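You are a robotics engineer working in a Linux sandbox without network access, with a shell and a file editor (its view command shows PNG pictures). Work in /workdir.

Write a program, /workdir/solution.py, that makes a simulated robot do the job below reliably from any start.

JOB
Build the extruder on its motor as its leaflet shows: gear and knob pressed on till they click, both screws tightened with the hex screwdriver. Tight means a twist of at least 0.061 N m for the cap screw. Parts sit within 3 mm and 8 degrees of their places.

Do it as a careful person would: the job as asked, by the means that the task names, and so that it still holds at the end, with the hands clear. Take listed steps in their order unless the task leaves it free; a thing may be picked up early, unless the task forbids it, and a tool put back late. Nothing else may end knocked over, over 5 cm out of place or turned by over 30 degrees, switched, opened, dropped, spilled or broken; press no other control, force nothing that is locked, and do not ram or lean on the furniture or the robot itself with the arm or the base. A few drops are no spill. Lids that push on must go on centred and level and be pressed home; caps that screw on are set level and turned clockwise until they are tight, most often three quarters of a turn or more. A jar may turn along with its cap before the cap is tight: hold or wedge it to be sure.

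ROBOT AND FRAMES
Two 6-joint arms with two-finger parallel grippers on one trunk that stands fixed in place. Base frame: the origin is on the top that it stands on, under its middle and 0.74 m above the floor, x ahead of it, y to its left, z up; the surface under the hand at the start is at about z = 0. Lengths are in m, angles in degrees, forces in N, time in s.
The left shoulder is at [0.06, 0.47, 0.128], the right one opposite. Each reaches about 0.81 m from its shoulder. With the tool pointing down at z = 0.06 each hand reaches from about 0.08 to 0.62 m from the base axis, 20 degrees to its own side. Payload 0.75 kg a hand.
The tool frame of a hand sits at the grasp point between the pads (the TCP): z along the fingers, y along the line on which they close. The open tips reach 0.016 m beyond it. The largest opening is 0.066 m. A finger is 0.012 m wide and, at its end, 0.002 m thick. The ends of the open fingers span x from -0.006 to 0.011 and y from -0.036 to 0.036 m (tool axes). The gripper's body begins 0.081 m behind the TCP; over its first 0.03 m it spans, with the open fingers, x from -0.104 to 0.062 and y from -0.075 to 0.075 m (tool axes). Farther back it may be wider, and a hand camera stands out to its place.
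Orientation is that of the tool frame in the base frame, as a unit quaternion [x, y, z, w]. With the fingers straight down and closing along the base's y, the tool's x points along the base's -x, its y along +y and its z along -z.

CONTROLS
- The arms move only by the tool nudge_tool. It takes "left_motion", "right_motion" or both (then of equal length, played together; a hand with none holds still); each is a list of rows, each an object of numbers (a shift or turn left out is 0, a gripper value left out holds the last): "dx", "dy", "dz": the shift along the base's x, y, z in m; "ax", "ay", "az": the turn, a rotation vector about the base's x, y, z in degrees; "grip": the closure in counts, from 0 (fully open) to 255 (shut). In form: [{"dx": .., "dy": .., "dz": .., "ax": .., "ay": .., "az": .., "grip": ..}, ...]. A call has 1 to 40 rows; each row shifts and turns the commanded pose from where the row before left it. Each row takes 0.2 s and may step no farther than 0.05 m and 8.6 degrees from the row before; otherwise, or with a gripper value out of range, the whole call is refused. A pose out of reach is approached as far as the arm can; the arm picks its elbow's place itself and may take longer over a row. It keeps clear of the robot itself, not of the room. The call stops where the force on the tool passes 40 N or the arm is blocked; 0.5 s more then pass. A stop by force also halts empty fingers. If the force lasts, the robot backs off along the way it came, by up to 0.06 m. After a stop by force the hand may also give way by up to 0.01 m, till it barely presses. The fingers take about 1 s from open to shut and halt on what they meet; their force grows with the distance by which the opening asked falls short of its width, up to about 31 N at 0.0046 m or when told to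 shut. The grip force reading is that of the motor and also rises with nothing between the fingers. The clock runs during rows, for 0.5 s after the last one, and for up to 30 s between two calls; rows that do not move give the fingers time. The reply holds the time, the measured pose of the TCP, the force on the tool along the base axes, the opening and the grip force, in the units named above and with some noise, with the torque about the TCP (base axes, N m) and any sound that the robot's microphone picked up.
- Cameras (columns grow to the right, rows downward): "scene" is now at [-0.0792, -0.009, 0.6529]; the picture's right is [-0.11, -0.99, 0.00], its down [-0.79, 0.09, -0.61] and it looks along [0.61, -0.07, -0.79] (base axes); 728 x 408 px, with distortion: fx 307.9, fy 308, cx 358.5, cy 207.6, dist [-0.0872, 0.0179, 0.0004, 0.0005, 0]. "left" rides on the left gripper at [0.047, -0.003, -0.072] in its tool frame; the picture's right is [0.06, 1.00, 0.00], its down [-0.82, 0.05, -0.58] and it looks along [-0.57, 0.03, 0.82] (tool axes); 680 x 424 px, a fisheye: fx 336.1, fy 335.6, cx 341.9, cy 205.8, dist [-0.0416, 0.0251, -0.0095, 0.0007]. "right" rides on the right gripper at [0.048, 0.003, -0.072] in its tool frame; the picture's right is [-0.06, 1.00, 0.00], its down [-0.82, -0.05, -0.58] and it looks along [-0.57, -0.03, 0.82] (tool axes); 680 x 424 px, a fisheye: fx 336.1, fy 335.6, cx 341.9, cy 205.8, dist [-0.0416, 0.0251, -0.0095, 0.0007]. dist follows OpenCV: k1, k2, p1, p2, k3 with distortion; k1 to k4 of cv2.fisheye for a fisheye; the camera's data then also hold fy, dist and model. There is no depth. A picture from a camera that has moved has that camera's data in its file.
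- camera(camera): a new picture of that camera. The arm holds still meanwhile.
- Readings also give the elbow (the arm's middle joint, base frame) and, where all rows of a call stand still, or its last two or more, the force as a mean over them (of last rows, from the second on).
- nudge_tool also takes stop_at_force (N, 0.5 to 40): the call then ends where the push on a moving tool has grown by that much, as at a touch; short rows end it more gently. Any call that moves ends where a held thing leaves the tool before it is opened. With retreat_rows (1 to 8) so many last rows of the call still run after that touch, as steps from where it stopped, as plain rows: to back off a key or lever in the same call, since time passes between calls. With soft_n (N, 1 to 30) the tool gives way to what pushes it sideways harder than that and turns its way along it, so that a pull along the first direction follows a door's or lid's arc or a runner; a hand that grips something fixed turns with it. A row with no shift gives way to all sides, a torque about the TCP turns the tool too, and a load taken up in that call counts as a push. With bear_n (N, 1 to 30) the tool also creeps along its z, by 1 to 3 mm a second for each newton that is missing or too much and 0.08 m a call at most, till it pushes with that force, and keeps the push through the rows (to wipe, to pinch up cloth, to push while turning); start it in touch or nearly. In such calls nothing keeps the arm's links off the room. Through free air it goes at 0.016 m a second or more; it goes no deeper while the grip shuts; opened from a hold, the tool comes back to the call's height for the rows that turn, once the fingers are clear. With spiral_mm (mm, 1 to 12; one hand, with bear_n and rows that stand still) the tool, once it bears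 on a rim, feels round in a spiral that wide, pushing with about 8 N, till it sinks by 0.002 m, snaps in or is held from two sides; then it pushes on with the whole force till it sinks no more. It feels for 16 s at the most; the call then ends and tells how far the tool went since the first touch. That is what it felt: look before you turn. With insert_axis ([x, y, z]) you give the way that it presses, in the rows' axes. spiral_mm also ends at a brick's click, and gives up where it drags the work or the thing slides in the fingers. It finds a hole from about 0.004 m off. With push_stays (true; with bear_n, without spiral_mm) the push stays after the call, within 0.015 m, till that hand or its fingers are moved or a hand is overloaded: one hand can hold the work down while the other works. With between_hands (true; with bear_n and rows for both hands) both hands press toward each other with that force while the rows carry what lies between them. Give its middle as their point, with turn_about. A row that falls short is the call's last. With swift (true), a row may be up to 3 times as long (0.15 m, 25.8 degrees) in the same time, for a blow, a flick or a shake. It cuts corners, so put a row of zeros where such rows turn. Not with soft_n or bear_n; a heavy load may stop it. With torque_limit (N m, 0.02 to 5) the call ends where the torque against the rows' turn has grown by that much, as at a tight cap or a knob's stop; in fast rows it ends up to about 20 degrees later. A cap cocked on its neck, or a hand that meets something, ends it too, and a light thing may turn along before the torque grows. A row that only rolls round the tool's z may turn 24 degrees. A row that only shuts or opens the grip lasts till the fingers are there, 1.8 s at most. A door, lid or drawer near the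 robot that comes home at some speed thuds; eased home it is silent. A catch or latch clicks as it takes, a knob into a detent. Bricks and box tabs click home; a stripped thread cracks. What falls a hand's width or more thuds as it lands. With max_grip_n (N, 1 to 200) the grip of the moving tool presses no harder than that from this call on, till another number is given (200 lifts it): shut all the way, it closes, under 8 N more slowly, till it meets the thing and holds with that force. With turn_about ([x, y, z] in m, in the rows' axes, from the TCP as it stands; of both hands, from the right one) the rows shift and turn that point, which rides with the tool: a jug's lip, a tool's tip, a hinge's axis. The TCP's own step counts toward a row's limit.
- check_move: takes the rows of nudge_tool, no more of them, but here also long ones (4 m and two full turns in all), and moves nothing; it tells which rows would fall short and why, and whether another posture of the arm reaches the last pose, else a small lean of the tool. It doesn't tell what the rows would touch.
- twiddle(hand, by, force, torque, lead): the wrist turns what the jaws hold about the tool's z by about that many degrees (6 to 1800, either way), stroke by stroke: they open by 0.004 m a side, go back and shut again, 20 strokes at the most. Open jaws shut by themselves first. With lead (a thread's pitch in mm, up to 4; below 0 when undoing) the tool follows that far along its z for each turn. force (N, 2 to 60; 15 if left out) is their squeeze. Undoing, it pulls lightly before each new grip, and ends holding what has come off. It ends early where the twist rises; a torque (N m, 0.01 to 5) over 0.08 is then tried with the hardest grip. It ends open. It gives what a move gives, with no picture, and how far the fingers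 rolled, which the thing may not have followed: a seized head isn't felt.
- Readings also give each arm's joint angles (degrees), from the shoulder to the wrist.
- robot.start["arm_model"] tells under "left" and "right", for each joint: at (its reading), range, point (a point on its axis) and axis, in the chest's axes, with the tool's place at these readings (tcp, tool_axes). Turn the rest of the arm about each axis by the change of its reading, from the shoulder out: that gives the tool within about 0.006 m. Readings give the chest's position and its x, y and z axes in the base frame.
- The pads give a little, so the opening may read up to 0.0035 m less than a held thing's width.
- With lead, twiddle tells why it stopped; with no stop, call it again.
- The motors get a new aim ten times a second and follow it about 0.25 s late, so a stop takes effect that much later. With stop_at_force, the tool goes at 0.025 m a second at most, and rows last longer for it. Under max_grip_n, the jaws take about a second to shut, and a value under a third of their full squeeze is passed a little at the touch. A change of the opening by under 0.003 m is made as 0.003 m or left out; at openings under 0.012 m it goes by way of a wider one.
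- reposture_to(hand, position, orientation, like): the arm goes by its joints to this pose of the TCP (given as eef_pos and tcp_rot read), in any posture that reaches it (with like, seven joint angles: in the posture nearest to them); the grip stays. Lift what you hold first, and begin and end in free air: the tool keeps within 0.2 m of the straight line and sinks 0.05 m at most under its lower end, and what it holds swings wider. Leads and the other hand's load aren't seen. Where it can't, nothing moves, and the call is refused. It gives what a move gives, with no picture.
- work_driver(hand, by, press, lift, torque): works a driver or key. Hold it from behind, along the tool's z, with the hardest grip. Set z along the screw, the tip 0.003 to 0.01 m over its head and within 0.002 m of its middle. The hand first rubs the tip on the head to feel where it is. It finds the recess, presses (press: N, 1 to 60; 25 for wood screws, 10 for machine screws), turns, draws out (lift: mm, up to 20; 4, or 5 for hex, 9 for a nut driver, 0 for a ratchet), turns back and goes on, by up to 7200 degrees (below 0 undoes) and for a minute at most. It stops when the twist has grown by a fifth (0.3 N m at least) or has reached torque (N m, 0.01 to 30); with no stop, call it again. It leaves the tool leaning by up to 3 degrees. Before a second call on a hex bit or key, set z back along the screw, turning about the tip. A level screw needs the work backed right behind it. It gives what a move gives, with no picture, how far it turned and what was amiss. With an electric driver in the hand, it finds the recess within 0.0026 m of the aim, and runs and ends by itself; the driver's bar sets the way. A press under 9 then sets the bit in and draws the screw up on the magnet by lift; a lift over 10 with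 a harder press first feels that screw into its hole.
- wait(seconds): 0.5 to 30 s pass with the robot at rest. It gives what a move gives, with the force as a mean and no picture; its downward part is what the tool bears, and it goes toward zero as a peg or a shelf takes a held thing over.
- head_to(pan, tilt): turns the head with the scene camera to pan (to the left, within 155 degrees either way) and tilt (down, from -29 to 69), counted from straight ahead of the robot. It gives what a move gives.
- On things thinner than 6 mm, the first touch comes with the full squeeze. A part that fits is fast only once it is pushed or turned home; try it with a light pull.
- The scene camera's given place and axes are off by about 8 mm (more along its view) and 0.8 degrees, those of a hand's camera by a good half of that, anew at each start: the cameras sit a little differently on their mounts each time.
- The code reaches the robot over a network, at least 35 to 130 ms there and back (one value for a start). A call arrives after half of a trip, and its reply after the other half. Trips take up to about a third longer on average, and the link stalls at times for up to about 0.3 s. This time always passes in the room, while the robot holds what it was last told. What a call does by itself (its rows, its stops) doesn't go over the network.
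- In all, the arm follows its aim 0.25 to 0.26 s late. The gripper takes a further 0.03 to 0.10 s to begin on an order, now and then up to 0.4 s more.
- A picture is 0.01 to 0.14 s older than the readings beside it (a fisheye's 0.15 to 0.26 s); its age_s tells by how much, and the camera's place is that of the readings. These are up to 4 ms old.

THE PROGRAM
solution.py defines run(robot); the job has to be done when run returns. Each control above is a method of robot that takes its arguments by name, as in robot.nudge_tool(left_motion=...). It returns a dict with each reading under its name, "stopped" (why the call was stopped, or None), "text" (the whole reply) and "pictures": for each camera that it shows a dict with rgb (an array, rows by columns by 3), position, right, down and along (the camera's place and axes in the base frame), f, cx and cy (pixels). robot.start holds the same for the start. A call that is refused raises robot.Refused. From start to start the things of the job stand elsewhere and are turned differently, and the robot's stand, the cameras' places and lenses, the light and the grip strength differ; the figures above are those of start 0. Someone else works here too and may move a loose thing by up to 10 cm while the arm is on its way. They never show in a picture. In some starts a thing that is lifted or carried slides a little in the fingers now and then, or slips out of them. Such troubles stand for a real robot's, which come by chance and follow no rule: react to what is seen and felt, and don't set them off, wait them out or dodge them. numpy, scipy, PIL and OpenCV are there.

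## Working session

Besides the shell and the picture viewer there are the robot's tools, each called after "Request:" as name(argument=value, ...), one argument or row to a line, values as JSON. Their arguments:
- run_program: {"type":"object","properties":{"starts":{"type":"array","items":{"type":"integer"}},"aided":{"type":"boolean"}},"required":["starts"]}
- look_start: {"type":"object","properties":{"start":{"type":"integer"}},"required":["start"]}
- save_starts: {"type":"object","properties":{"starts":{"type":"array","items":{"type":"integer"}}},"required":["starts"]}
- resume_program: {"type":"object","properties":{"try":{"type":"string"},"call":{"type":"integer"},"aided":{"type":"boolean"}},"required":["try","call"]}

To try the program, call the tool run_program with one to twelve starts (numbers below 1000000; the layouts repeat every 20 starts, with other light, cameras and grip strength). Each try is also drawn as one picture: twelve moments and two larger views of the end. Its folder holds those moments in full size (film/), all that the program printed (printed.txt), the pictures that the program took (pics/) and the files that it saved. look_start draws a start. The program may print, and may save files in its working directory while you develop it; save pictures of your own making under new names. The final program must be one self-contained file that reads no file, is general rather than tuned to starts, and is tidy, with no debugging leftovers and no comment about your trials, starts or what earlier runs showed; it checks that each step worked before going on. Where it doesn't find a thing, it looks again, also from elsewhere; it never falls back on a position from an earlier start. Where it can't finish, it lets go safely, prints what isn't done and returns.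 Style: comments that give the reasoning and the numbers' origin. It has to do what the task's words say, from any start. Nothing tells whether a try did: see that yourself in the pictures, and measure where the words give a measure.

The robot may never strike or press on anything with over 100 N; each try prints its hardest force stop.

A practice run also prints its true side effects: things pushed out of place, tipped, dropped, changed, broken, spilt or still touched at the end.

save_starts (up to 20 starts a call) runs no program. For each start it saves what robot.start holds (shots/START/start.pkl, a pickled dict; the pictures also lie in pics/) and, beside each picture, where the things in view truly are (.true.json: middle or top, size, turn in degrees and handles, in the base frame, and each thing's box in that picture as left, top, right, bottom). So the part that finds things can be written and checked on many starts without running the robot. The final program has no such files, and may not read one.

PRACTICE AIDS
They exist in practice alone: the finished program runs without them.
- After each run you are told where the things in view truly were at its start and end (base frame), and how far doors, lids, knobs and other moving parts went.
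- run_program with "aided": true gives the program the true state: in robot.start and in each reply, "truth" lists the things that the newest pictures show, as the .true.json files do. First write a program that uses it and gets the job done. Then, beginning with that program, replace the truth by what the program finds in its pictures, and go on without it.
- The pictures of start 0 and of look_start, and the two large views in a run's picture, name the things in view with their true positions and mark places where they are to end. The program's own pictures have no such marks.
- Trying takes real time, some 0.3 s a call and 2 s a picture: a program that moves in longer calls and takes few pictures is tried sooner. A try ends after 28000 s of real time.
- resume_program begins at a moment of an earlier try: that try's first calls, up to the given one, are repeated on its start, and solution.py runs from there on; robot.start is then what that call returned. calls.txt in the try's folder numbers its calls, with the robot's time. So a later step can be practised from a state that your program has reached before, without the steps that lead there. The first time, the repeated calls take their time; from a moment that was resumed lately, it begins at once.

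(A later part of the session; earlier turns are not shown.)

```bash
cd /workdir; cat src/45_world.py src/50_servo.py src/55_chart.py
```

```text
# ---------------------------------------------------------------------------------------------
# What is known of where things are: a tree of frames under one Kalman filter. Every picture of
# a thing corrects the thing, the camera's mount and the arm's joint readings together.
# ---------------------------------------------------------------------------------------------

class Frame:
    """An uncertain pose in a parent frame, or on the table if the parent is None."""

    def __init__(self, world, parent, local, spreads):
        self.world, self.slot = world, slice(len(world.cov), len(world.cov) + len(spreads))
        world.cov = np.pad(world.cov, (0, len(spreads)))
        world.frames.append(self)
        self.put(parent, local, spreads)

    def put(self, parent, local, spreads):
        """Forgets what was known, and starts from this pose with these standard deviations."""
        self.parent, self.local = parent, local
        self.fade(0.0, spreads)

    def fade(self, kept, spreads):
        self.world.cov[self.slot] *= kept
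        self.world.cov[:, self.slot] *= kept
        self.loosen(np.sqrt(1 - kept ** 2) * np.array(spreads))

    def loosen(self, spreads):
        self.world.cov[self.slot, self.slot] += np.diag(np.square(spreads))

    def turn_by(self, change):
        """Takes other axes for the same thing."""
        slopes = carried(inverse(change))
        self.world.cov[self.slot] = slopes @ self.world.cov[self.slot]
        self.world.cov[:, self.slot] = self.world.cov[:, self.slot] @ slopes.T
        self.local = self.local @ change

    @property
    def at(self):
        return self.parent.at @ self.local if self.parent else self.local

    def slopes(self, into):
        """How the frame moves, in the given axes, with each of the filter's unknowns."""
        slopes = self.parent.slopes(into) if self.parent else np.zeros((6, len(self.world.cov)))
        slopes[:, self.slot] = carried(into @ self.at)
        return slopes

    def correct(self, change):
        self.local = self.local @ twist(change)


class Chain(Frame):
    """An arm up to its tool. Its unknowns are how far each joint truly stands from its reading,
    and how much more the shoulder gives when the arm reaches out."""

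    def __init__(self, world, hand):
        super().__init__(world, None, np.zeros(7), (1.0, 0.7, 0.7, 2.0, 2.0, 2.5, 0.2))
        self.hand, self.joints = hand, np.zeros(6)

    def errors(self, joints):
        return self.local[:6] + np.eye(6)[1] * self.local[6] * np.sin(np.radians(joints[1]))

    @property
    def at(self):
        return tool_at(self.hand, self.joints + self.errors(self.joints))

    def slopes(self, into):
        frames = links(self.hand, self.joints + self.errors(self.joints))
        columns = [carried(into @ frame)[:, 3 + axis] for frame, axis in zip(frames, AXES)]
        slopes = np.zeros((6, len(self.world.cov)))
        slopes[:, self.slot] = np.transpose(columns + [columns[1] * np.sin(np.radians(self.joints[1]))])
        return slopes

    def correct(self, change):
        self.local = self.local + change


class World:
    def __init__(self):
        self.frames, self.cov = [], np.zeros((0, 0))

    @staticmethod
    def slopes(frame, other):
        into = inverse(frame.at)
        return frame.slopes(into) - other.slopes(into)

    def doubt(self, frame, other):
        """The covariance of a frame's pose as seen from another, in its own axes."""
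        slopes = self.slopes(frame, other)
        return slopes @ self.cov @ slopes.T

    def learn(self, frame, camera, fit, depth=0.003):
        """Takes in a fit. However many edge points it has, shape and lens are only so exact:
        0.1 mm and 0.15 degrees, and that share of the distance."""
        floor = np.diag(np.square([0.1] * 3 + [0.15] * 3))
        floor[:3, :3] += np.outer(*[depth * inverse(fit.at)[:3, 3]] * 2)
        soften = np.linalg.inv(np.eye(6) + fit.information @ floor)
        information, pull, done = soften @ fit.information, soften @ fit.pull, np.zeros(len(self.cov))
        for _ in range(3):
            slopes = self.slopes(frame, camera)
            off = twist_of(inverse(camera.at @ fit.at) @ frame.at) - slopes @ done
            gain = self.cov @ slopes.T @ np.linalg.inv(np.eye(6) + information @ slopes @ self.cov @ slopes.T)
            change = gain @ (pull - information @ off) - done
            for each in self.frames:
                each.correct(change[each.slot])
            done += change
        self.cov -= gain @ information @ slopes @ self.cov
        self.cov = (self.cov + self.cov.T) / 2


# ---------------------------------------------------------------------------------------------
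# Moving an arm
# ---------------------------------------------------------------------------------------------

WOBBLE = (0.35, 0.35, 0.35, 0.12, 0.12, 0.12)      # what the joint errors leave unexplained, anew in each posture
SLACK = np.array([0.11, 0.65, 0.5, 0.2, 0.23, 0.22])      # by friction a joint stays this far behind its command
RUN_UP = np.array([0.35, 1.0, 0.5, 0.45, 0.5, 0.6])      # enough to break each joint loose
OPEN = 66.0


class Arm:
    """One arm. Goals are true poses of a frame that rides on the hand; the joints are commanded
    past their goals by what friction holds them back, which is learnt as they move."""

    def __init__(self, robot, world, hand):
        self.robot, self.hand, self.load, self.held, self.heard = robot, hand, None, 0.0, []
        self.chain = Chain(world, hand)
        self.tool = Frame(world, self.chain, np.eye(4), WOBBLE)
        self.read(robot.start)
        mount = inverse(self.chain.at) @ View(robot.start['pictures'][hand]).told
        self.camera = Frame(world, self.tool, mount, (4, 4, 5, 0.4, 0.4, 0.4))
        self.tips = Frame(world, self.tool, TIPS, (1.2, 0.6, 1.2, 0.4, 0.4, 0.4))
        self.grip = Frame(world, self.tips, np.eye(4), np.zeros(6))
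        self.command = joints_for(hand, raised(self.chain.at, 6.5))      # at rest the tool hangs this far below it
        self.lead, self.way, self.moves = np.zeros(6), np.zeros(6), 2

    def read(self, reply):
        told = {key[len(self.hand) + 1:]: value for key, value in reply.items() if key.startswith(self.hand + '_')}
        self.joints = joints_for(self.hand, pose(1000 * np.array(told['eef_pos']), Rotation.from_quat(told['tcp_rot']).as_matrix()))
        self.width, self.force = 1000 * told['width'], np.array(told.get('mean force', told['wrist_force']))
        kept = np.exp(-max(0.0, np.abs(self.joints - self.chain.joints).max() - 0.2) / 6)
        self.tool.local = twist(kept * twist_of(self.tool.local))
        self.tool.fade(kept, WOBBLE)
        self.chain.joints = self.joints
        self.heard += [reply['heard']] * bool(reply.get('heard'))
        return reply

    def check_load(self):
        if self.load and self.width < 0.5 * self.held:
            lost, self.load = self.load, None
            lost.forget()
            raise Setback(f'the {lost.name} slipped out of the fingers')

    def send(self, commands):
        """Runs through these joint commands, a row each where the limits of a row allow."""
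        poses, rows = [tool_at(self.hand, self.command)], []
        for start, end in zip([self.command] + commands, commands):
            step = twist_of(inverse(poses[-1]) @ tool_at(self.hand, end))
            count = int(max(length(step[:3]) / 42, length(step[3:]) / 7.5)) + 1
            poses += [tool_at(self.hand, start + (end - start) * (i + 1) / count) for i in range(count)]
        for a, b in zip(poses, poses[1:]):
            values = np.r_[(b - a)[:3, 3] / 1000, turn_of(b[:3, :3] @ a[:3, :3].T)]
            rows.append(dict(zip(('dx', 'dy', 'dz', 'ax', 'ay', 'az'), values.tolist())))
        self.command = commands[-1]
        for first in range(0, len(rows), 40):
            reply = self.read(self.robot.nudge_tool(**{self.hand + '_motion': rows[first:first + 40]}))
            if reply['stopped']:
                # A stop leaves the command on the rows' line, as far along as the tool got.
                line = [between(a, b, s) for a, b in zip(poses, poses[1:]) for s in np.linspace(0, 1, 9)]
                here = tool_at(self.hand, self.joints)[:3, 3]
                self.command = joints_for(self.hand, min(line, key=lambda at: length(at[:3, 3] - here)))
                self.rest(1.0)
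                raise Setback(reply['stopped'])
        self.check_load()

    def rest(self, seconds):
        self.read(self.robot.wait(seconds=seconds))
        self.check_load()

    def aim(self, joints, way):
        """The command that brings the joints to these readings, moving that way."""
        return joints - droop(self.hand, joints) + self.lead + way * SLACK

    def follow(self, goals):
        commands = []
        for last, goal in zip([self.joints] + goals, goals):
            self.way = np.where(np.abs(goal - last) > 0.02, np.sign(goal - last), self.way)
            commands.append(self.aim(goal, self.way))
        self.send(commands)

    def joints_at(self, frame, goal):
        """The joint readings that put the frame there; a goal too far out is met with a lean."""
        joints = joints_for(self.hand, drawn_in(self.hand, goal @ inverse(frame.at) @ self.chain.at, STRETCH + 4))
        return joints - self.chain.errors(joints)

    def line(self, frame, start, goal, step):
        """Joint readings along a straight line, slower at its ends."""
        gap = twist_of(inverse(start) @ goal)
        return [self.joints_at(frame, between(start, goal, s)) for s in eased(max(length(gap[:3]) / step, length(gap[3:]) / 5))]

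    def move(self, frame, goal, step=10.0):
        self.follow(self.line(frame, frame.at, goal, step))

    def rise(self, height, step=10.0):
        self.move(self.tips, raised(self.tips.at, height), step)

    def stroke(self, frame, goal, height):
        """Backs off by that height and comes down on the goal, every joint with a run-up from a
        fixed side, so that friction takes much the same toll each time. Gives what the joints miss."""
        end, above = (self.joints_at(frame, raised(goal, z)) for z in (0, height))
        way = np.where(end - above > -0.1, 1.0, -1.0)
        back = above - way * np.maximum(RUN_UP - np.abs(end - above), 0)
        clear = self.joints_at(frame, raised(frame.at, max(0.0, goal[2, 3] + 0.6 * height - frame.at[2, 3])))
        commands = [self.aim(clear, np.sign(clear - self.joints) * (np.abs(clear - self.joints) > 0.1))]
        commands += [self.aim(back, -way)] * 2
        commands += [self.aim(above + (end - above) * s, way) for s in np.linspace(0.1, 1, int(height / 3.5) + 2)]
        self.way = way
        self.send(commands)
        return end - self.joints

    def settle(self, frame, goal, within, height=8.0):
        """Strokes till the frame rests that near the goal sideways. Each stroke lands some 0.5 mm
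        astray by chance, so the misses are averaged and the demand is eased little by little."""
        for count in range(30):
            miss = self.stroke(frame, goal, height)
            off = (frame.at - goal)[:3, 3]
            if length(off[:2]) < within + 0.025 * count and abs(off[2]) < 1.2 + 0.02 * count:
                break
            self.lead = self.lead + miss * max(0.2, 0.9 if length(off) > 2.5 else 0.7 / (1 + count))
        note('  settled', count + 1, off)

    def sink(self, frame, depth):
        """Carries the last stroke on downwards. Gives how much the push from below grew."""
        before, start = self.force[2], self.joints_at(frame, frame.at)
        rows = int(depth / 3) + 2
        self.send([self.command + self.joints_at(frame, raised(frame.at, -depth * (i + 1) / rows)) - start for i in range(rows)])
        return self.force[2] - before

    def recall(self):
        """After a free move, corrects the idea of the robot's command, which no reading tells."""
        self.command = self.command + (self.aim(self.joints, self.way) - self.command) / self.moves
        self.moves = min(self.moves + 1, 5)

    def back_off(self, height):
        """Goes straight up after a call that left the command in an unknown place."""
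        start, rows = self.joints, int(height / 6) + 1
        self.read(self.robot.nudge_tool(**{self.hand + '_motion': [{'dz': height / rows / 1000}] * rows}))
        self.way, self.moves = np.sign(self.joints - start) * (np.abs(self.joints - start) > 0.3), 1
        self.recall()

    def open_to(self, width):
        counts = int(np.clip(round(255 * (1 - width / OPEN)), 0, 255))
        self.read(self.robot.nudge_tool(**{self.hand + '_motion': [{'grip': counts}]}))

    def picture(self):
        self.rest(0.5)      # a picture is a quarter of a second old
        return View(self.robot.camera(camera=self.hand)['pictures'][self.hand], self.camera)

    def mask_fingers(self, view):
        outline = [FAR_END + 1.5 * (FAR - FAR_END), FAR_END, NEAR_END, OUTER_END, OUTER_END + 1.35 * (OUTER - OUTER_END)]
        path = np.concatenate([np.linspace(a, b, 8) for a, b in zip(outline, outline[1:])])
        hidden = np.zeros_like(view.free)
        for side, points in zip((1, -1), both_sides(path, self.width)):
            pixels = view.project(moved(inverse(self.camera.at) @ self.tips.at, points))
            beyond = [(view.centre[0] + side * 999, pixels[-1, 1]), (view.centre[0] + side * 999, 999), (pixels[0, 0], 999)]
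            cv2.fillPoly(hidden, [np.round(np.r_[pixels, beyond]).astype(np.int32)], 1)
        view.free[cv2.dilate(hidden, np.ones((7, 7), np.uint8)) > 0] = 0


def eased(rows):
    """Shares of a way of about so many rows, with a gentle start and end."""
    if rows < 1:
        return [1.0]
    count = int(rows) + 2
    speeds = np.minimum(np.minimum(np.arange(count) + 1, count - np.arange(count)), 2.5)
    return np.cumsum(speeds) / speeds.sum()


# ---------------------------------------------------------------------------------------------
# The table from above: where things of a colour may lie, and what stands in the way
# ---------------------------------------------------------------------------------------------

CELL = 2.0
CELLS = np.stack(np.meshgrid(np.arange(0, 780, CELL), np.arange(-640, 640, CELL), [4.0], indexing='ij'), -1)[:, :, 0]
LEVELS = np.arange(20, 281, 20)      # obstacles are stacked up from slabs that end at these heights


def disc(diameter):
    return cv2.getStructuringElement(cv2.MORPH_ELLIPSE, (int(diameter / CELL) | 1,) * 2)


def areas(mask):
    """For each cell, the area of the blob that it belongs to."""
    _, labels, stats, _ = cv2.connectedComponentsWithStats(np.uint8(mask))
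    return stats[labels, cv2.CC_STAT_AREA] * CELL ** 2 * (labels > 0)


class Chart:
    """A picture laid flat on the table, with the things that are already known left out."""

    def __init__(self, view, known):
        into = inverse(view.camera.at)
        pixels, covered = np.float32(view.project(moved(into, CELLS))), np.zeros_like(view.free)
        for thing in known:
            covered |= view.silhouette(thing.shape, into @ thing.at)
        covered = cv2.dilate(cv2.remap(covered, pixels, None, cv2.INTER_NEAREST), disc(10)) > 0
        shown = view.shows(pixels) & ~covered
        self.tint = cv2.remap(view.tint(), pixels, None, cv2.INTER_LINEAR) * shown[..., None]
        # A yellow line is painted along the table. What is between its colour and the table's is plain.
        yellow = likeness(self.tint[30:230], YELLOW) > 0
        line = yellow.sum(0) * CELL > np.maximum(70, 0.55 * CELL * shown[30:230].sum(0))
        unexplained = self.tint
        if line.any():
            paint, near = np.median(self.tint[30:230][yellow & line], axis=0), ndimage.binary_dilation(line, iterations=4)
            unexplained = self.tint - paint * (np.clip(self.tint @ paint / (paint @ paint), 0, 1) * near)[..., None]
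        colourful, bright = length(unexplained[..., :2]) > 0.17, unexplained[..., 2]
        self.tint = self.tint * (colourful | (bright > 0.08) | (bright < -0.22))[..., None]
        # Shadows are up to a third darker than the table.
        self.filled = ndimage.binary_fill_holes(cv2.morphologyEx(np.uint8(colourful | (bright > 0.13) | (bright < -0.42)), cv2.MORPH_CLOSE, disc(10)))
        self.filled = cv2.morphologyEx(np.uint8(self.filled & ~covered), cv2.MORPH_OPEN, disc(7))
        self.bulk = areas(cv2.morphologyEx(self.filled, cv2.MORPH_OPEN, disc(26)))

    def spots(self, thing):
        """The places within reach that have a blob of the thing's colour and size, the likeliest first."""
        like = (likeness(self.tint, thing.colour) + 1) / 2 * (self.bulk < 30000)
        inner, outer = (int(side / CELL) | 1 for side in (1.2 * thing.shape.radius, 2.8 * thing.shape.radius + 6))
        middle = cv2.blur(like, (inner, inner))
        ring = (cv2.blur(like, (outer, outer)) * outer ** 2 - middle * inner ** 2) / (outer ** 2 - inner ** 2)
        reachable = np.min([length(CELLS - shoulder) for shoulder in SHOULDERS.values()], axis=0) < 760
        response, spots = (middle - 2 * ring) * reachable, []
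        while response.max() > 0.07 and len(spots) < 6:
            near = length(CELLS - CELLS[np.unravel_index(response.argmax(), response.shape)]) / (thing.shape.radius + 6)
            spots.append(np.average(CELLS[near < 1], axis=0, weights=like[near < 1])[:2])
            response[near < 1.4] = 0
        return spots

    def distances(self):
        """For each level, how far each cell is from anything that high. No small part is over 20 mm
        high, nothing of the next kit over 60 mm, and the leaflets lean back by 1 in 2."""
        behind = np.zeros(self.bulk.shape)
        for row in range(1, len(behind)):
            behind[row] = (behind[row - 1] + CELL) * (self.bulk[row] > 30000) if row * CELL < 300 else \
                np.where((self.bulk[row] > 30000) | (behind[row - 1] > 20), behind[row - 1] + CELL, 0)
        heights = np.maximum(np.maximum(20 * self.filled, 60 * ((self.bulk > 0) & (self.bulk < 30000))), 2 * behind)
        spans = lambda mask: CELL * cv2.distanceTransform(np.uint8(mask), cv2.DIST_L2, 5)
        return np.stack([spans(heights <= level - 20) - spans(heights > level - 20) for level in LEVELS], -1)
```

```bash
cd /workdir; cat src/60_cell.py src/65_kit.py
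```

```text
# ---------------------------------------------------------------------------------------------
# The work place: looking at things and getting about between them
# ---------------------------------------------------------------------------------------------

ROUND = 15      # a round part looks the same at any yaw; holds on it are tried in these steps
SLIDE = (2.0, 0.1, 2.0, 0.3, 8.0, 0.3)      # how a part may slide between the pads,
SWING = (6.0, 0.3, 6.0, 0.5, 38.0, 0.5)     # and how at the worst


class Thing(Frame):
    """Something on the table, which looks the same after each period of yaw. A fit must score the
    least to count, which is about two thirds of what the thing scores in a close picture."""

    def __init__(self, cell, name, shape, colour, least, period=360):
        super().__init__(cell.world, None, np.eye(4), np.zeros(6))
        self.name, self.shape, self.colour, self.least, self.period = name, shape, colour, least, period
        self.known, self.seated, self.merit = False, False, np.inf
        cell.things.append(self)

    def lay(self, spot, spread, yaw=0.0, yaw_spread=90.0, rest=(0, 0, 0)):
        """Supposes it to lie on the table with its middle over the spot, tipped by the rest's turn."""
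        tipped = upright(0, 0, 0, yaw) @ pose(rotation=turn(rest))
        low = 0.0 if not np.any(rest) and self.shape is not SPRING else moved(tipped, self.shape.corners)[:, 2].min()
        self.put(None, pose((*(spot - moved(tipped, self.shape.middle)[:2]), -low)) @ tipped, np.zeros(6))
        slopes = carried(pose(self.shape.middle) @ inverse(tipped))
        level = (0.5, 3.0, 3.0) if np.any(rest) else (0.05, 0.1, 0.1)
        self.world.cov[self.slot, self.slot] = slopes @ np.diag(np.square([spread, spread, *level, yaw_spread])) @ slopes.T

    def forget(self):
        self.put(None, np.eye(4), np.zeros(6))
        self.known = self.seated = False


def hand_pose(point, yaw, lean):
    """Fingers down, then leant towards the hand's camera, which at yaw 0 is on the side of -x."""
    return upright(*point, yaw) @ pose(rotation=turn((0, -lean, 0))) @ DOWN


def spaced(extent, step):
    """Values a step apart that come within half a step of anything up to that extent from zero."""
    count = int(round(extent / step))
    return np.arange(-count, count + 1) * step


class Cell:
    def __init__(self, robot):
        self.robot, self.world, self.things = robot, World(), []
        self.arms = [Arm(robot, self.world, hand) for hand in ('right', 'left')]
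        self.head = Frame(self.world, None, np.eye(4), np.zeros(6))
        self.eye = Frame(self.world, self.head, np.eye(4), (6, 6, 9, 0.7, 0.7, 0.7))
        self.scene = self.distances = None

    def known(self):
        """The things whose places are known, but for those in a hand."""
        return [thing for thing in self.things if thing.known and all(thing is not arm.load for arm in self.arms)]

    # Looking

    def look(self, arm):
        view = arm.picture()
        arm.mask_fingers(view)
        return view

    def look_down(self):
        """A picture of the whole work area from the head, with the arms out of the way."""
        for arm in self.arms:
            self.park(arm)
        self.robot.head_to(pan=0, tilt=66)
        self.robot.wait(seconds=0.5)
        self.scene = View(self.robot.camera(camera='scene')['pictures']['scene'], self.eye)
        self.head.local = self.scene.told

    def map_obstacles(self):
        self.distances = Chart(self.scene, self.known()).distances()

    def paint(self, view, thing):
        """The thing's colour in the picture, scaled so that it sums to 1 over a silhouette full of it."""
        area = np.sum(view.silhouette(thing.shape, inverse(view.camera.at) @ thing.at) & view.free)
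        return likeness(view.tint(), thing.colour) * view.free / np.float32(max(area, 30))

    def search(self, view, thing, paint=None):
        """Fits the thing to the picture, trying as widely as its pose is in doubt."""
        into = inverse(view.camera.at)
        expected, shape = into @ thing.at, thing.shape
        sight = unit(moved(expected, shape.middle))
        others = [(other.shape, into @ other.at) for other in self.things if other.known and other is not thing
                  and length(np.cross(moved(into @ other.at, other.shape.middle), sight)) < other.shape.radius + shape.radius]
        points, pixels, _, _ = view.outline(shape, expected, others)
        if len(points) < 8:
            return Fit(expected)
        middle = points.mean(0)
        sight, about = moved(expected, middle), carried(pose(-middle))
        doubt = self.world.doubt(thing, view.camera) + 0.04 * np.eye(6)
        centred, along = about @ doubt @ about.T, unit(sight) @ expected[:3, :3]
        deep = np.sqrt(along @ centred[:3, :3] @ along)
        reach = 2.5 * view.focal[0] / length(sight) * np.sqrt(np.trace(centred[:3, :3]) - deep ** 2)
        spin = np.diag([1.0, 1.0, float(thing.period > ROUND)])
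        variances, axes = np.linalg.eigh(spin @ doubt[3:, 3:] @ spin)
        changed = lambda change: expected @ pose(middle) @ twist(change) @ pose(-middle)

        def tries(way, extent):
            # The fit pulls in from some 3 pixels off, so the starts lie 6 pixels apart.
            shift = view.project(moved(changed(way), points)) - pixels
            return np.outer(spaced(extent, 6 / length(shift - shift.mean(0)).max()), way)

        ways = [tries(np.r_[0, 0, 0, axis], min(2 * np.sqrt(abs(variance)), thing.period / 2 if abs(axis[2]) > 0.9 else 180))
                for variance, axis in zip(variances, axes.T)] + [tries(np.r_[along, 0, 0, 0], 2 * deep)]
        starts = [changed(sum(changes)) for changes in product(*ways)]
        return view.find(shape, starts, np.linalg.inv(doubt), reach, others, paint)

    def learn(self, view, thing, fit):
        """Takes in the fit if the picture bears it out."""
        if fit.score < thing.least or fit.count < 25:
            return False
        # Bevels and blur make a thing look some 0.25 mm thicker or thinner, and so nearer or farther.
        self.world.learn(thing, view.camera, fit, max(0.003, 0.25 / thing.shape.thickness))
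        return True

    def measure(self, view, thing):
        """Learns the thing's pose from the picture. A seated part that isn't where it was may have been
        pushed, and is sought more widely."""
        fit = self.search(view, thing, None if thing.seated or thing.colour is GREY else self.paint(view, thing))
        if thing.seated and fit.score < thing.least and fit.count >= 25:
            before = self.world.cov.copy()
            thing.loosen(4 * np.array(thing.play))
            fit = self.search(view, thing)
            if fit.score < thing.least:
                self.world.cov = before
        return self.learn(view, thing, fit)

    def measure_load(self, view, arm):
        """Learns how the part lies in the fingers. If it fits worse than it did, it has slid."""
        part = arm.load
        paint = self.paint(view, part)
        fit = self.search(view, part, paint)
        for wider in (SLIDE, SWING, SLIDE):
            if fit.score >= part.least and fit.merit() > min(part.merit - 0.08, part.least + 0.9):
                break
            before = self.world.cov.copy()
            arm.grip.loosen(wider)
            other, self.world.cov = self.search(view, part, paint), before
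            if other.merit() > fit.merit() + 0.06:
                fit = other
                arm.grip.local = inverse(arm.tips.at) @ view.camera.at @ fit.at @ inverse(part.local)
                arm.grip.loosen(SLIDE)
        part.merit = fit.merit()
        return self.learn(view, part, fit)

    def observe(self, arm, things):
        """Takes a picture and learns from it about these things and the one in the fingers. Gives
        those that it bore out."""
        view = self.look(arm)
        seen = [arm.load] if arm.load and self.measure_load(view, arm) else []
        return seen + [thing for thing in things if thing is not arm.load and self.measure(view, thing)]

    # Keeping clear

    def clearance(self, points, but=(), margins=0.0):
        """How near the points, less their margins, come to any known thing."""
        nearest, margins = 50.0, np.broadcast_to(margins, len(points))
        for thing in self.known():
            if thing not in but:
                local = moved(inverse(thing.at), points)
                near = length(local - thing.shape.middle) - margins < thing.shape.radius + nearest
                if near.any():
                    nearest = min(nearest, (thing.shape.distance(local[near]) - margins[near]).min())
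        return nearest

    def room(self, points, margins=0.0):
        """How near they come to whatever else the head's last picture showed."""
        if self.distances is None:
            return 50.0
        cells = np.clip(np.round((points - CELLS[0, 0])[:, :2] / CELL), 0, np.array(CELLS.shape[:2]) - 1).astype(int)
        return (np.maximum(self.distances[tuple(cells.T)], points[:, 2:] - LEVELS).min(1) - margins).min()

    def viewpoint(self, point, distance, yaw=0.0, lean=0.0, arms=None):
        """Brings a hand to a free pose, so far from the point, in which its camera sees the point past
        the fingertips. The yaw wished for counts from the direction in which the arm reaches."""
        options = []
        for arm in arms or self.arms:
            sight = unit(-(inverse(arm.tips.at) @ arm.camera.at)[:3, 3])
            away = np.asarray(point) - SHOULDERS[arm.hand]
            for more_yaw, other_lean, farther in product(range(-180, 180, 20), range(-20, 70, 10), (0, 50)):
                tips = hand_pose(point, np.degrees(np.arctan2(away[1], away[0])) + yaw + more_yaw, other_lean) @ pose(-(distance + farther) * sight)
                options.append((strain(arm.hand, tips @ inverse(TIPS)) + (more_yaw / 60) ** 2 + ((other_lean - lean) / 20) ** 2
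                                + farther / 15 + length(away) / 200, arm, tips))
        for cost, arm, tips in sorted(options, key=lambda option: option[0]):
            points = moved(tips, hand_points(OPEN))
            if cost < np.inf and min(self.clearance(points), self.room(points), points[:, 2].min()) > 22:
                self.travel(arm, arm.tips, tips)
                arm.open_to(OPEN)
                return arm
        return None

    def travel(self, arm, frame, goal, lowest=45.0, alone=True):
        """Up, across and down again, and no higher than it takes to clear everything, so that
        nothing could fall far. The other arm gets out of the way first."""
        for other in self.arms * alone:
            if other is not arm:
                self.park(other)
        start, points = frame.at, moved(inverse(arm.chain.at) @ arm.tips.at, hand_points(arm.width)[::3])
        if arm.load:
            points = np.r_[points, moved(inverse(arm.chain.at) @ arm.load.at, arm.load.shape.corners)]
        for height in np.arange(min(start[2, 3], goal[2, 3], 320), 330, 15):
            ends = [raised(at, max(0.0, height - at[2, 3])) for at in (start, goal)]
            first, last = (arm.joints_at(frame, at) for at in ends)
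            gap = twist_of(inverse(ends[0]) @ ends[1])
            across = [first + s * (last - first) for s in eased(max(length(gap[:3]) / 28, np.abs(last - first).max() / 7))]
            swept = [moved(tool_at(arm.hand, joints + arm.chain.errors(joints)), points) for joints in [first] + across]
            if min(at[:, 2].min() for at in swept) > lowest and all(self.clearance(at) > 14 and self.room(at) > 8 for at in swept):
                break
        up, down = (arm.line(frame, a, b, 20) if length((a - b)[:3, 3]) > 1 else [] for a, b in ((start, ends[0]), (ends[1], goal)))
        arm.lead = np.zeros(6)
        arm.follow(up + across + down)
        arm.recall()

    def park(self, arm):
        """High up at its own side, out of the other arm's way and the head's sight."""
        goal = hand_pose((200, np.sign(SHOULDERS[arm.hand][1]) * 330, 290), 0, 0)
        if length((goal - arm.tips.at)[:3, 3]) > 40:
            self.travel(arm, arm.tips, goal, lowest=100, alone=False)


# ---------------------------------------------------------------------------------------------
# The kit, and finding its things
# ---------------------------------------------------------------------------------------------

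class Part(Thing):
    """A loose part. Its seat is a pose in its base's frame; it meets its pin or hole at the entry
    height over that, and is let go at the drop height. Seated, it can turn by the swing. A hold is
    the point between the pads, how far the fingertips reach past it, the yaw of the closing line
    and the part's width there. The rests are the turns by which it may lie tipped on the table."""

    def __init__(self, cell, name, shape, colour, least, period, base, seat, entry, holds, drop=0.0, swing=0.0, rests=()):
        super().__init__(cell, name, shape, colour, least, period)
        self.base, self.seat, self.entry, self.holds, self.drop = base, seat, entry, holds, drop
        self.play, self.rests = (0.4, 0.4, 0.15, 0.2, 0.2, swing), [(0, 0, 0), *rests]

    def turns(self):
        """The turns that leave it looking the same."""
        return [upright(0, 0, 0, yaw) for yaw in range(0, 360, self.period)]

    def goals(self):
        """The poses in its base's frame that it may end in. The spring may also go in rolled about its
        own axis; the driver goes back facing as it did."""
        rolls = (0, -8, -14) if self.shape is SPRING else (0,)
        turns = [np.eye(4)] if self.shape is DRIVER else self.turns()
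        return [self.seat @ pose(rotation=turn((roll, 0, 0))) @ each for roll in rolls for each in turns]


class Kit(Cell):
    def __init__(self, robot):
        super().__init__(robot)
        self.motor = motor = Thing(self, 'motor', MOTOR, GREY, 0.5)
        self.holder = Thing(self, 'holder', HOLDER, GREY, 0.4)
        side = [(0, 90, 0)]
        self.driver = Part(self, 'driver', DRIVER, YELLOW, 0.33, 60, self.holder, pose((0, 0, 3.3)), 39.8, [((0, 0, 92), 14, 90, 24.2)], drop=1)
        self.body = body = Part(self, 'body', BODY, RED, 0.45, 360, motor, pose((0, 0, PLATE)), SHAFT - PLATE,
                                [((-23.3, 0, 14), 8, 0, 58.8), ((-23.3, -17, 15), 6, 90, 12.3)], swing=1.2)
        self.bush = Part(self, 'bush', BUSH, YELLOW, 0.4, ROUND, motor, pose((HOLE, -HOLE, FLOOR)), PIN - FLOOR, [((0, 0, 11), 6, 0, 11.2)], rests=side)
        self.lever = lever = Part(self, 'lever', LEVER, BLUE, 0.42, 360, motor, upright(HOLE, -HOLE, FLOOR, 0.5), 16.1,
                                  [((0, 0, 10), 2.6, 90, 18.2), ((0, 42, 8), 4, 90, 11.9)], swing=2.5)
        self.spring = Part(self, 'spring', SPRING, YELLOW, 0.28, 180, body, pose((4.8, 21.3, 11.1)), 11.7, [((0, 0, 0), 2, 0, 11.0)], drop=2.5, swing=2.0)
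        self.gear = Part(self, 'gear', GEAR, YELLOW, 0.28, ROUND, motor, pose((0, 0, FLOOR + 1.4)), SHAFT - FLOOR - 1.4, [((0, 0, 11), 3.5, 0, 18.2)], drop=2, rests=side)
        self.bearing = Part(self, 'bearing', BEARING, GREY, 0.48, ROUND, lever, pose((-23.5, 2.6, 6.3)), 9.1, [((0, 0, 5), 2.3, 0, 22.4)], drop=3.7)
        self.cover = Part(self, 'cover', COVER, WHITE, 0.5, 360, motor, pose((0, 0, WALL)), SHAFT - WALL,
                          [((16.9, 9, 10.5), 4, 0, 29.5), ((16.9, 14, 10.5), 4, 90, 5.9)], swing=1.2)
        self.screws = [Part(self, 'screw', SCREW, BLACK, 0.3, ROUND, motor, pose((-HOLE, y, PLATE)), LID - PLATE,
                            [((0, 0, 33), 4.5, 0, 7.7)], drop=3, rests=[(0, 93, 0)]) for y in (-HOLE, HOLE)]
        self.knob = Part(self, 'knob', KNOB, GREEN, 0.3, ROUND, motor, pose((0, 0, LID + 0.5)), SHAFT - LID - 0.5, [((0, 0, 10), 3, 0, 27.8)], drop=2, rests=side)
        self.inspected = []      # spots, each with the part found there or None

    def marks(self):
        """What shows best where the assembly is."""
        return [self.motor] + [part for part in (self.cover, self.body, self.lever) if part.seated]

    # The fixed things

    def find_fixture(self, thing):
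        """Picks the dark blob in the head's picture whose edges fit the thing best."""
        view, leads = self.scene, []
        for spot, yaw in product(Chart(view, self.known()).spots(thing)[:4], range(0, 360, 90)):
            thing.lay(spot, 10, yaw, 22)
            fit = self.search(view, thing)
            # The driver's yellow handle stands at one end of its holder.
            handle = view.silhouette(DRIVER, fit.at) > 0
            extra = likeness(view.tint()[handle], YELLOW).mean() if thing is self.holder and handle.any() else 0.0
            leads.append((fit.score + 0.2 * extra, fit.at))
        merit, at = max(leads, key=lambda lead: lead[0], default=(0, None))
        note('fixture', thing.name, np.sort([lead[0] for lead in leads])[::-1][:6], twist_of(self.eye.at @ at))
        if merit < 0.3:
            raise Setback(f'the {thing.name} is not in sight')
        at = self.eye.at @ at
        thing.lay(moved(at, thing.shape.middle)[:2], 12, yaw_of(at), 3)
        thing.known = True

    def survey(self):
        """Finds motor and holder, and lets each hand measure itself against the motor."""
        for thing in self.things:
            thing.forget()
        self.look_down()
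        self.find_fixture(self.motor)
        self.find_fixture(self.holder)
        self.driver.put(self.holder, self.driver.seat, (0.5, 0.5, 0.3, 1.5, 1.5, 15))
        for screw, y in zip(self.screws, SOCKETS):
            screw.put(self.holder, pose((0, y, 4)), (0.3, 0.3, 0.2, 1, 1, 0))
        for thing in (self.driver, *self.screws):
            thing.known = True
        self.map_obstacles()
        for arm in self.arms[::-1]:
            self.calibrate(arm)
        for thing in (self.motor, self.holder):
            fit = self.search(self.scene, thing)
            if fit.score > 0.3:
                self.world.learn(thing, self.eye, fit, 0.02)
        note('eye', twist_of(self.eye.local), 'motor', twist_of(self.motor.at), 'holder', twist_of(self.holder.at))

    def calibrate(self, arm):
        """Looks at the motor from several sides, which shows how the joints and the camera's mount err."""
        seen, marks = 0, np.zeros(2)
        for distance, yaw, lean in ((155, 0, 0), (125, -90, 0), (125, 90, 0), (115, 0, 35)):
            if not self.viewpoint(moved(self.motor.at, (0, 0, 45)), distance, yaw, lean, [arm]):
                continue
            view = arm.picture()
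            at = inverse(arm.camera.at) @ arm.tips.at
            starts = [pose(depth * unit(at[:3, 3])) @ at for depth in (0, -4, 4, -8, 8)]
            fit = view.find(finger_edges(arm.width), starts, np.linalg.inv(self.world.doubt(arm.tips, arm.camera) + 0.04 * np.eye(6)), 40)
            note('   fingers', fit.score)
            if fit.score > 0.75:
                self.world.learn(arm.tips, arm.camera, fit)
            arm.mask_fingers(view)
            if self.measure(view, self.motor):
                seen, at = seen + 1, inverse(arm.camera.at) @ self.motor.at
                ends = [view.find(MOTOR_MARKS, [at @ upright(0, 0, 0, yaw)], 25 * np.eye(6), 0).score for yaw in (0, 180)]
                note('   ends', ends)
                if ends[1] > ends[0] + 0.15:
                    self.motor.turn_by(upright(0, 0, 0, 180))
        if seen < 2:
            raise Setback(f'the {arm.hand} hand could not make out the motor')

    # The loose parts

    def overviews(self):
        """Pictures to seek a part in: the head's, then the hands' from behind the motor and the holder,
        which hide some of the table from the head, and from all over the work area."""
        for _ in range(2):
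            self.look_down()
            self.map_obstacles()
            yield self.scene
        hidden = [(*(1.2 * moved(thing.at, thing.shape.middle)[:2]), 0) for thing in (self.motor, self.holder)]
        for point in hidden + [(x, y, 0) for y in (0, -160, 160, -320, 320) for x in (170, 300, 430)]:
            arm = self.viewpoint(point, 150, lean=-10)
            if arm:
                yield self.look(arm)

    def locate(self, part):
        """Visits the likely spots till the part is found at one."""
        visited = []
        for view in self.overviews():
            def order(spot):
                found = [what for where, what in self.inspected if length(where - spot) < 12]
                return 1 if not found else 0 if found[-1] is part else 2
            for spot in sorted(Chart(view, self.known()).spots(part), key=order)[:4]:
                if sum(length(spot - other) < 20 for other in visited) < 1 + (view is not self.scene):
                    visited.append(spot)
                    if self.inspect(part, spot):
                        part.known = True
                        self.map_obstacles()
                        return
        raise Unfinished(f'the {part.name} is nowhere to be seen')

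    def inspect(self, part, spot):
        """Takes a close look at a spot. What lies there is the part if it fits, and no other loose part
        of its colour fills the blob better."""
        arm = self.viewpoint((*spot, 5), 85, lean=-10)
        if not arm:
            return False
        view = self.look(arm)
        spots = sorted(Chart(view, self.known()).spots(part), key=lambda other: length(other - spot))
        if not spots or length(spots[0] - spot) > 110:
            return False
        like, leads = likeness(view.tint(), part.colour) * view.free, []
        rivals = [other for other in self.things if other.colour is part.colour and not other.known and other.shape is not part.shape]
        for tipped in (False, True):
            for each in [part] + rivals:
                for rest in each.rests[1:] if tipped else each.rests[:1]:
                    each.lay(spots[0], 2 + each.shape.radius / 10, rest=rest)
                    fit = self.search(view, each, self.paint(view, each))
                    taken = view.silhouette(each.shape, fit.at)
                    around = cv2.dilate(taken, np.ones((15, 15), np.uint8)) > 0
                    filled = np.sum((like > 0) & (taken > 0)) / max(1, np.sum((like > 0) & around | (taken & view.free > 0)))
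                    note('   lead', each.name, rest, fit.score, filled)
                    if fit.score >= each.least and (filled > 0.62 or each.colour is GREY):
                        leads.append((filled + 0.3 * fit.score, each, rest, fit))
            if leads and max(lead[0] for lead in leads) > 0.95 or leads and part.colour is not YELLOW:
                break
        _, found, rest, fit = max(leads, key=lambda lead: lead[0], default=(0, None, None, None))
        self.inspected.append((spots[0], found))
        if found is not part:
            return False
        at = view.camera.at @ fit.at
        part.lay(moved(at, part.shape.middle)[:2], 5, yaw_of(at @ pose(rotation=turn(rest).T)), 4, rest)
        return self.learn(view, part, self.search(view, part, self.paint(view, part)))
```

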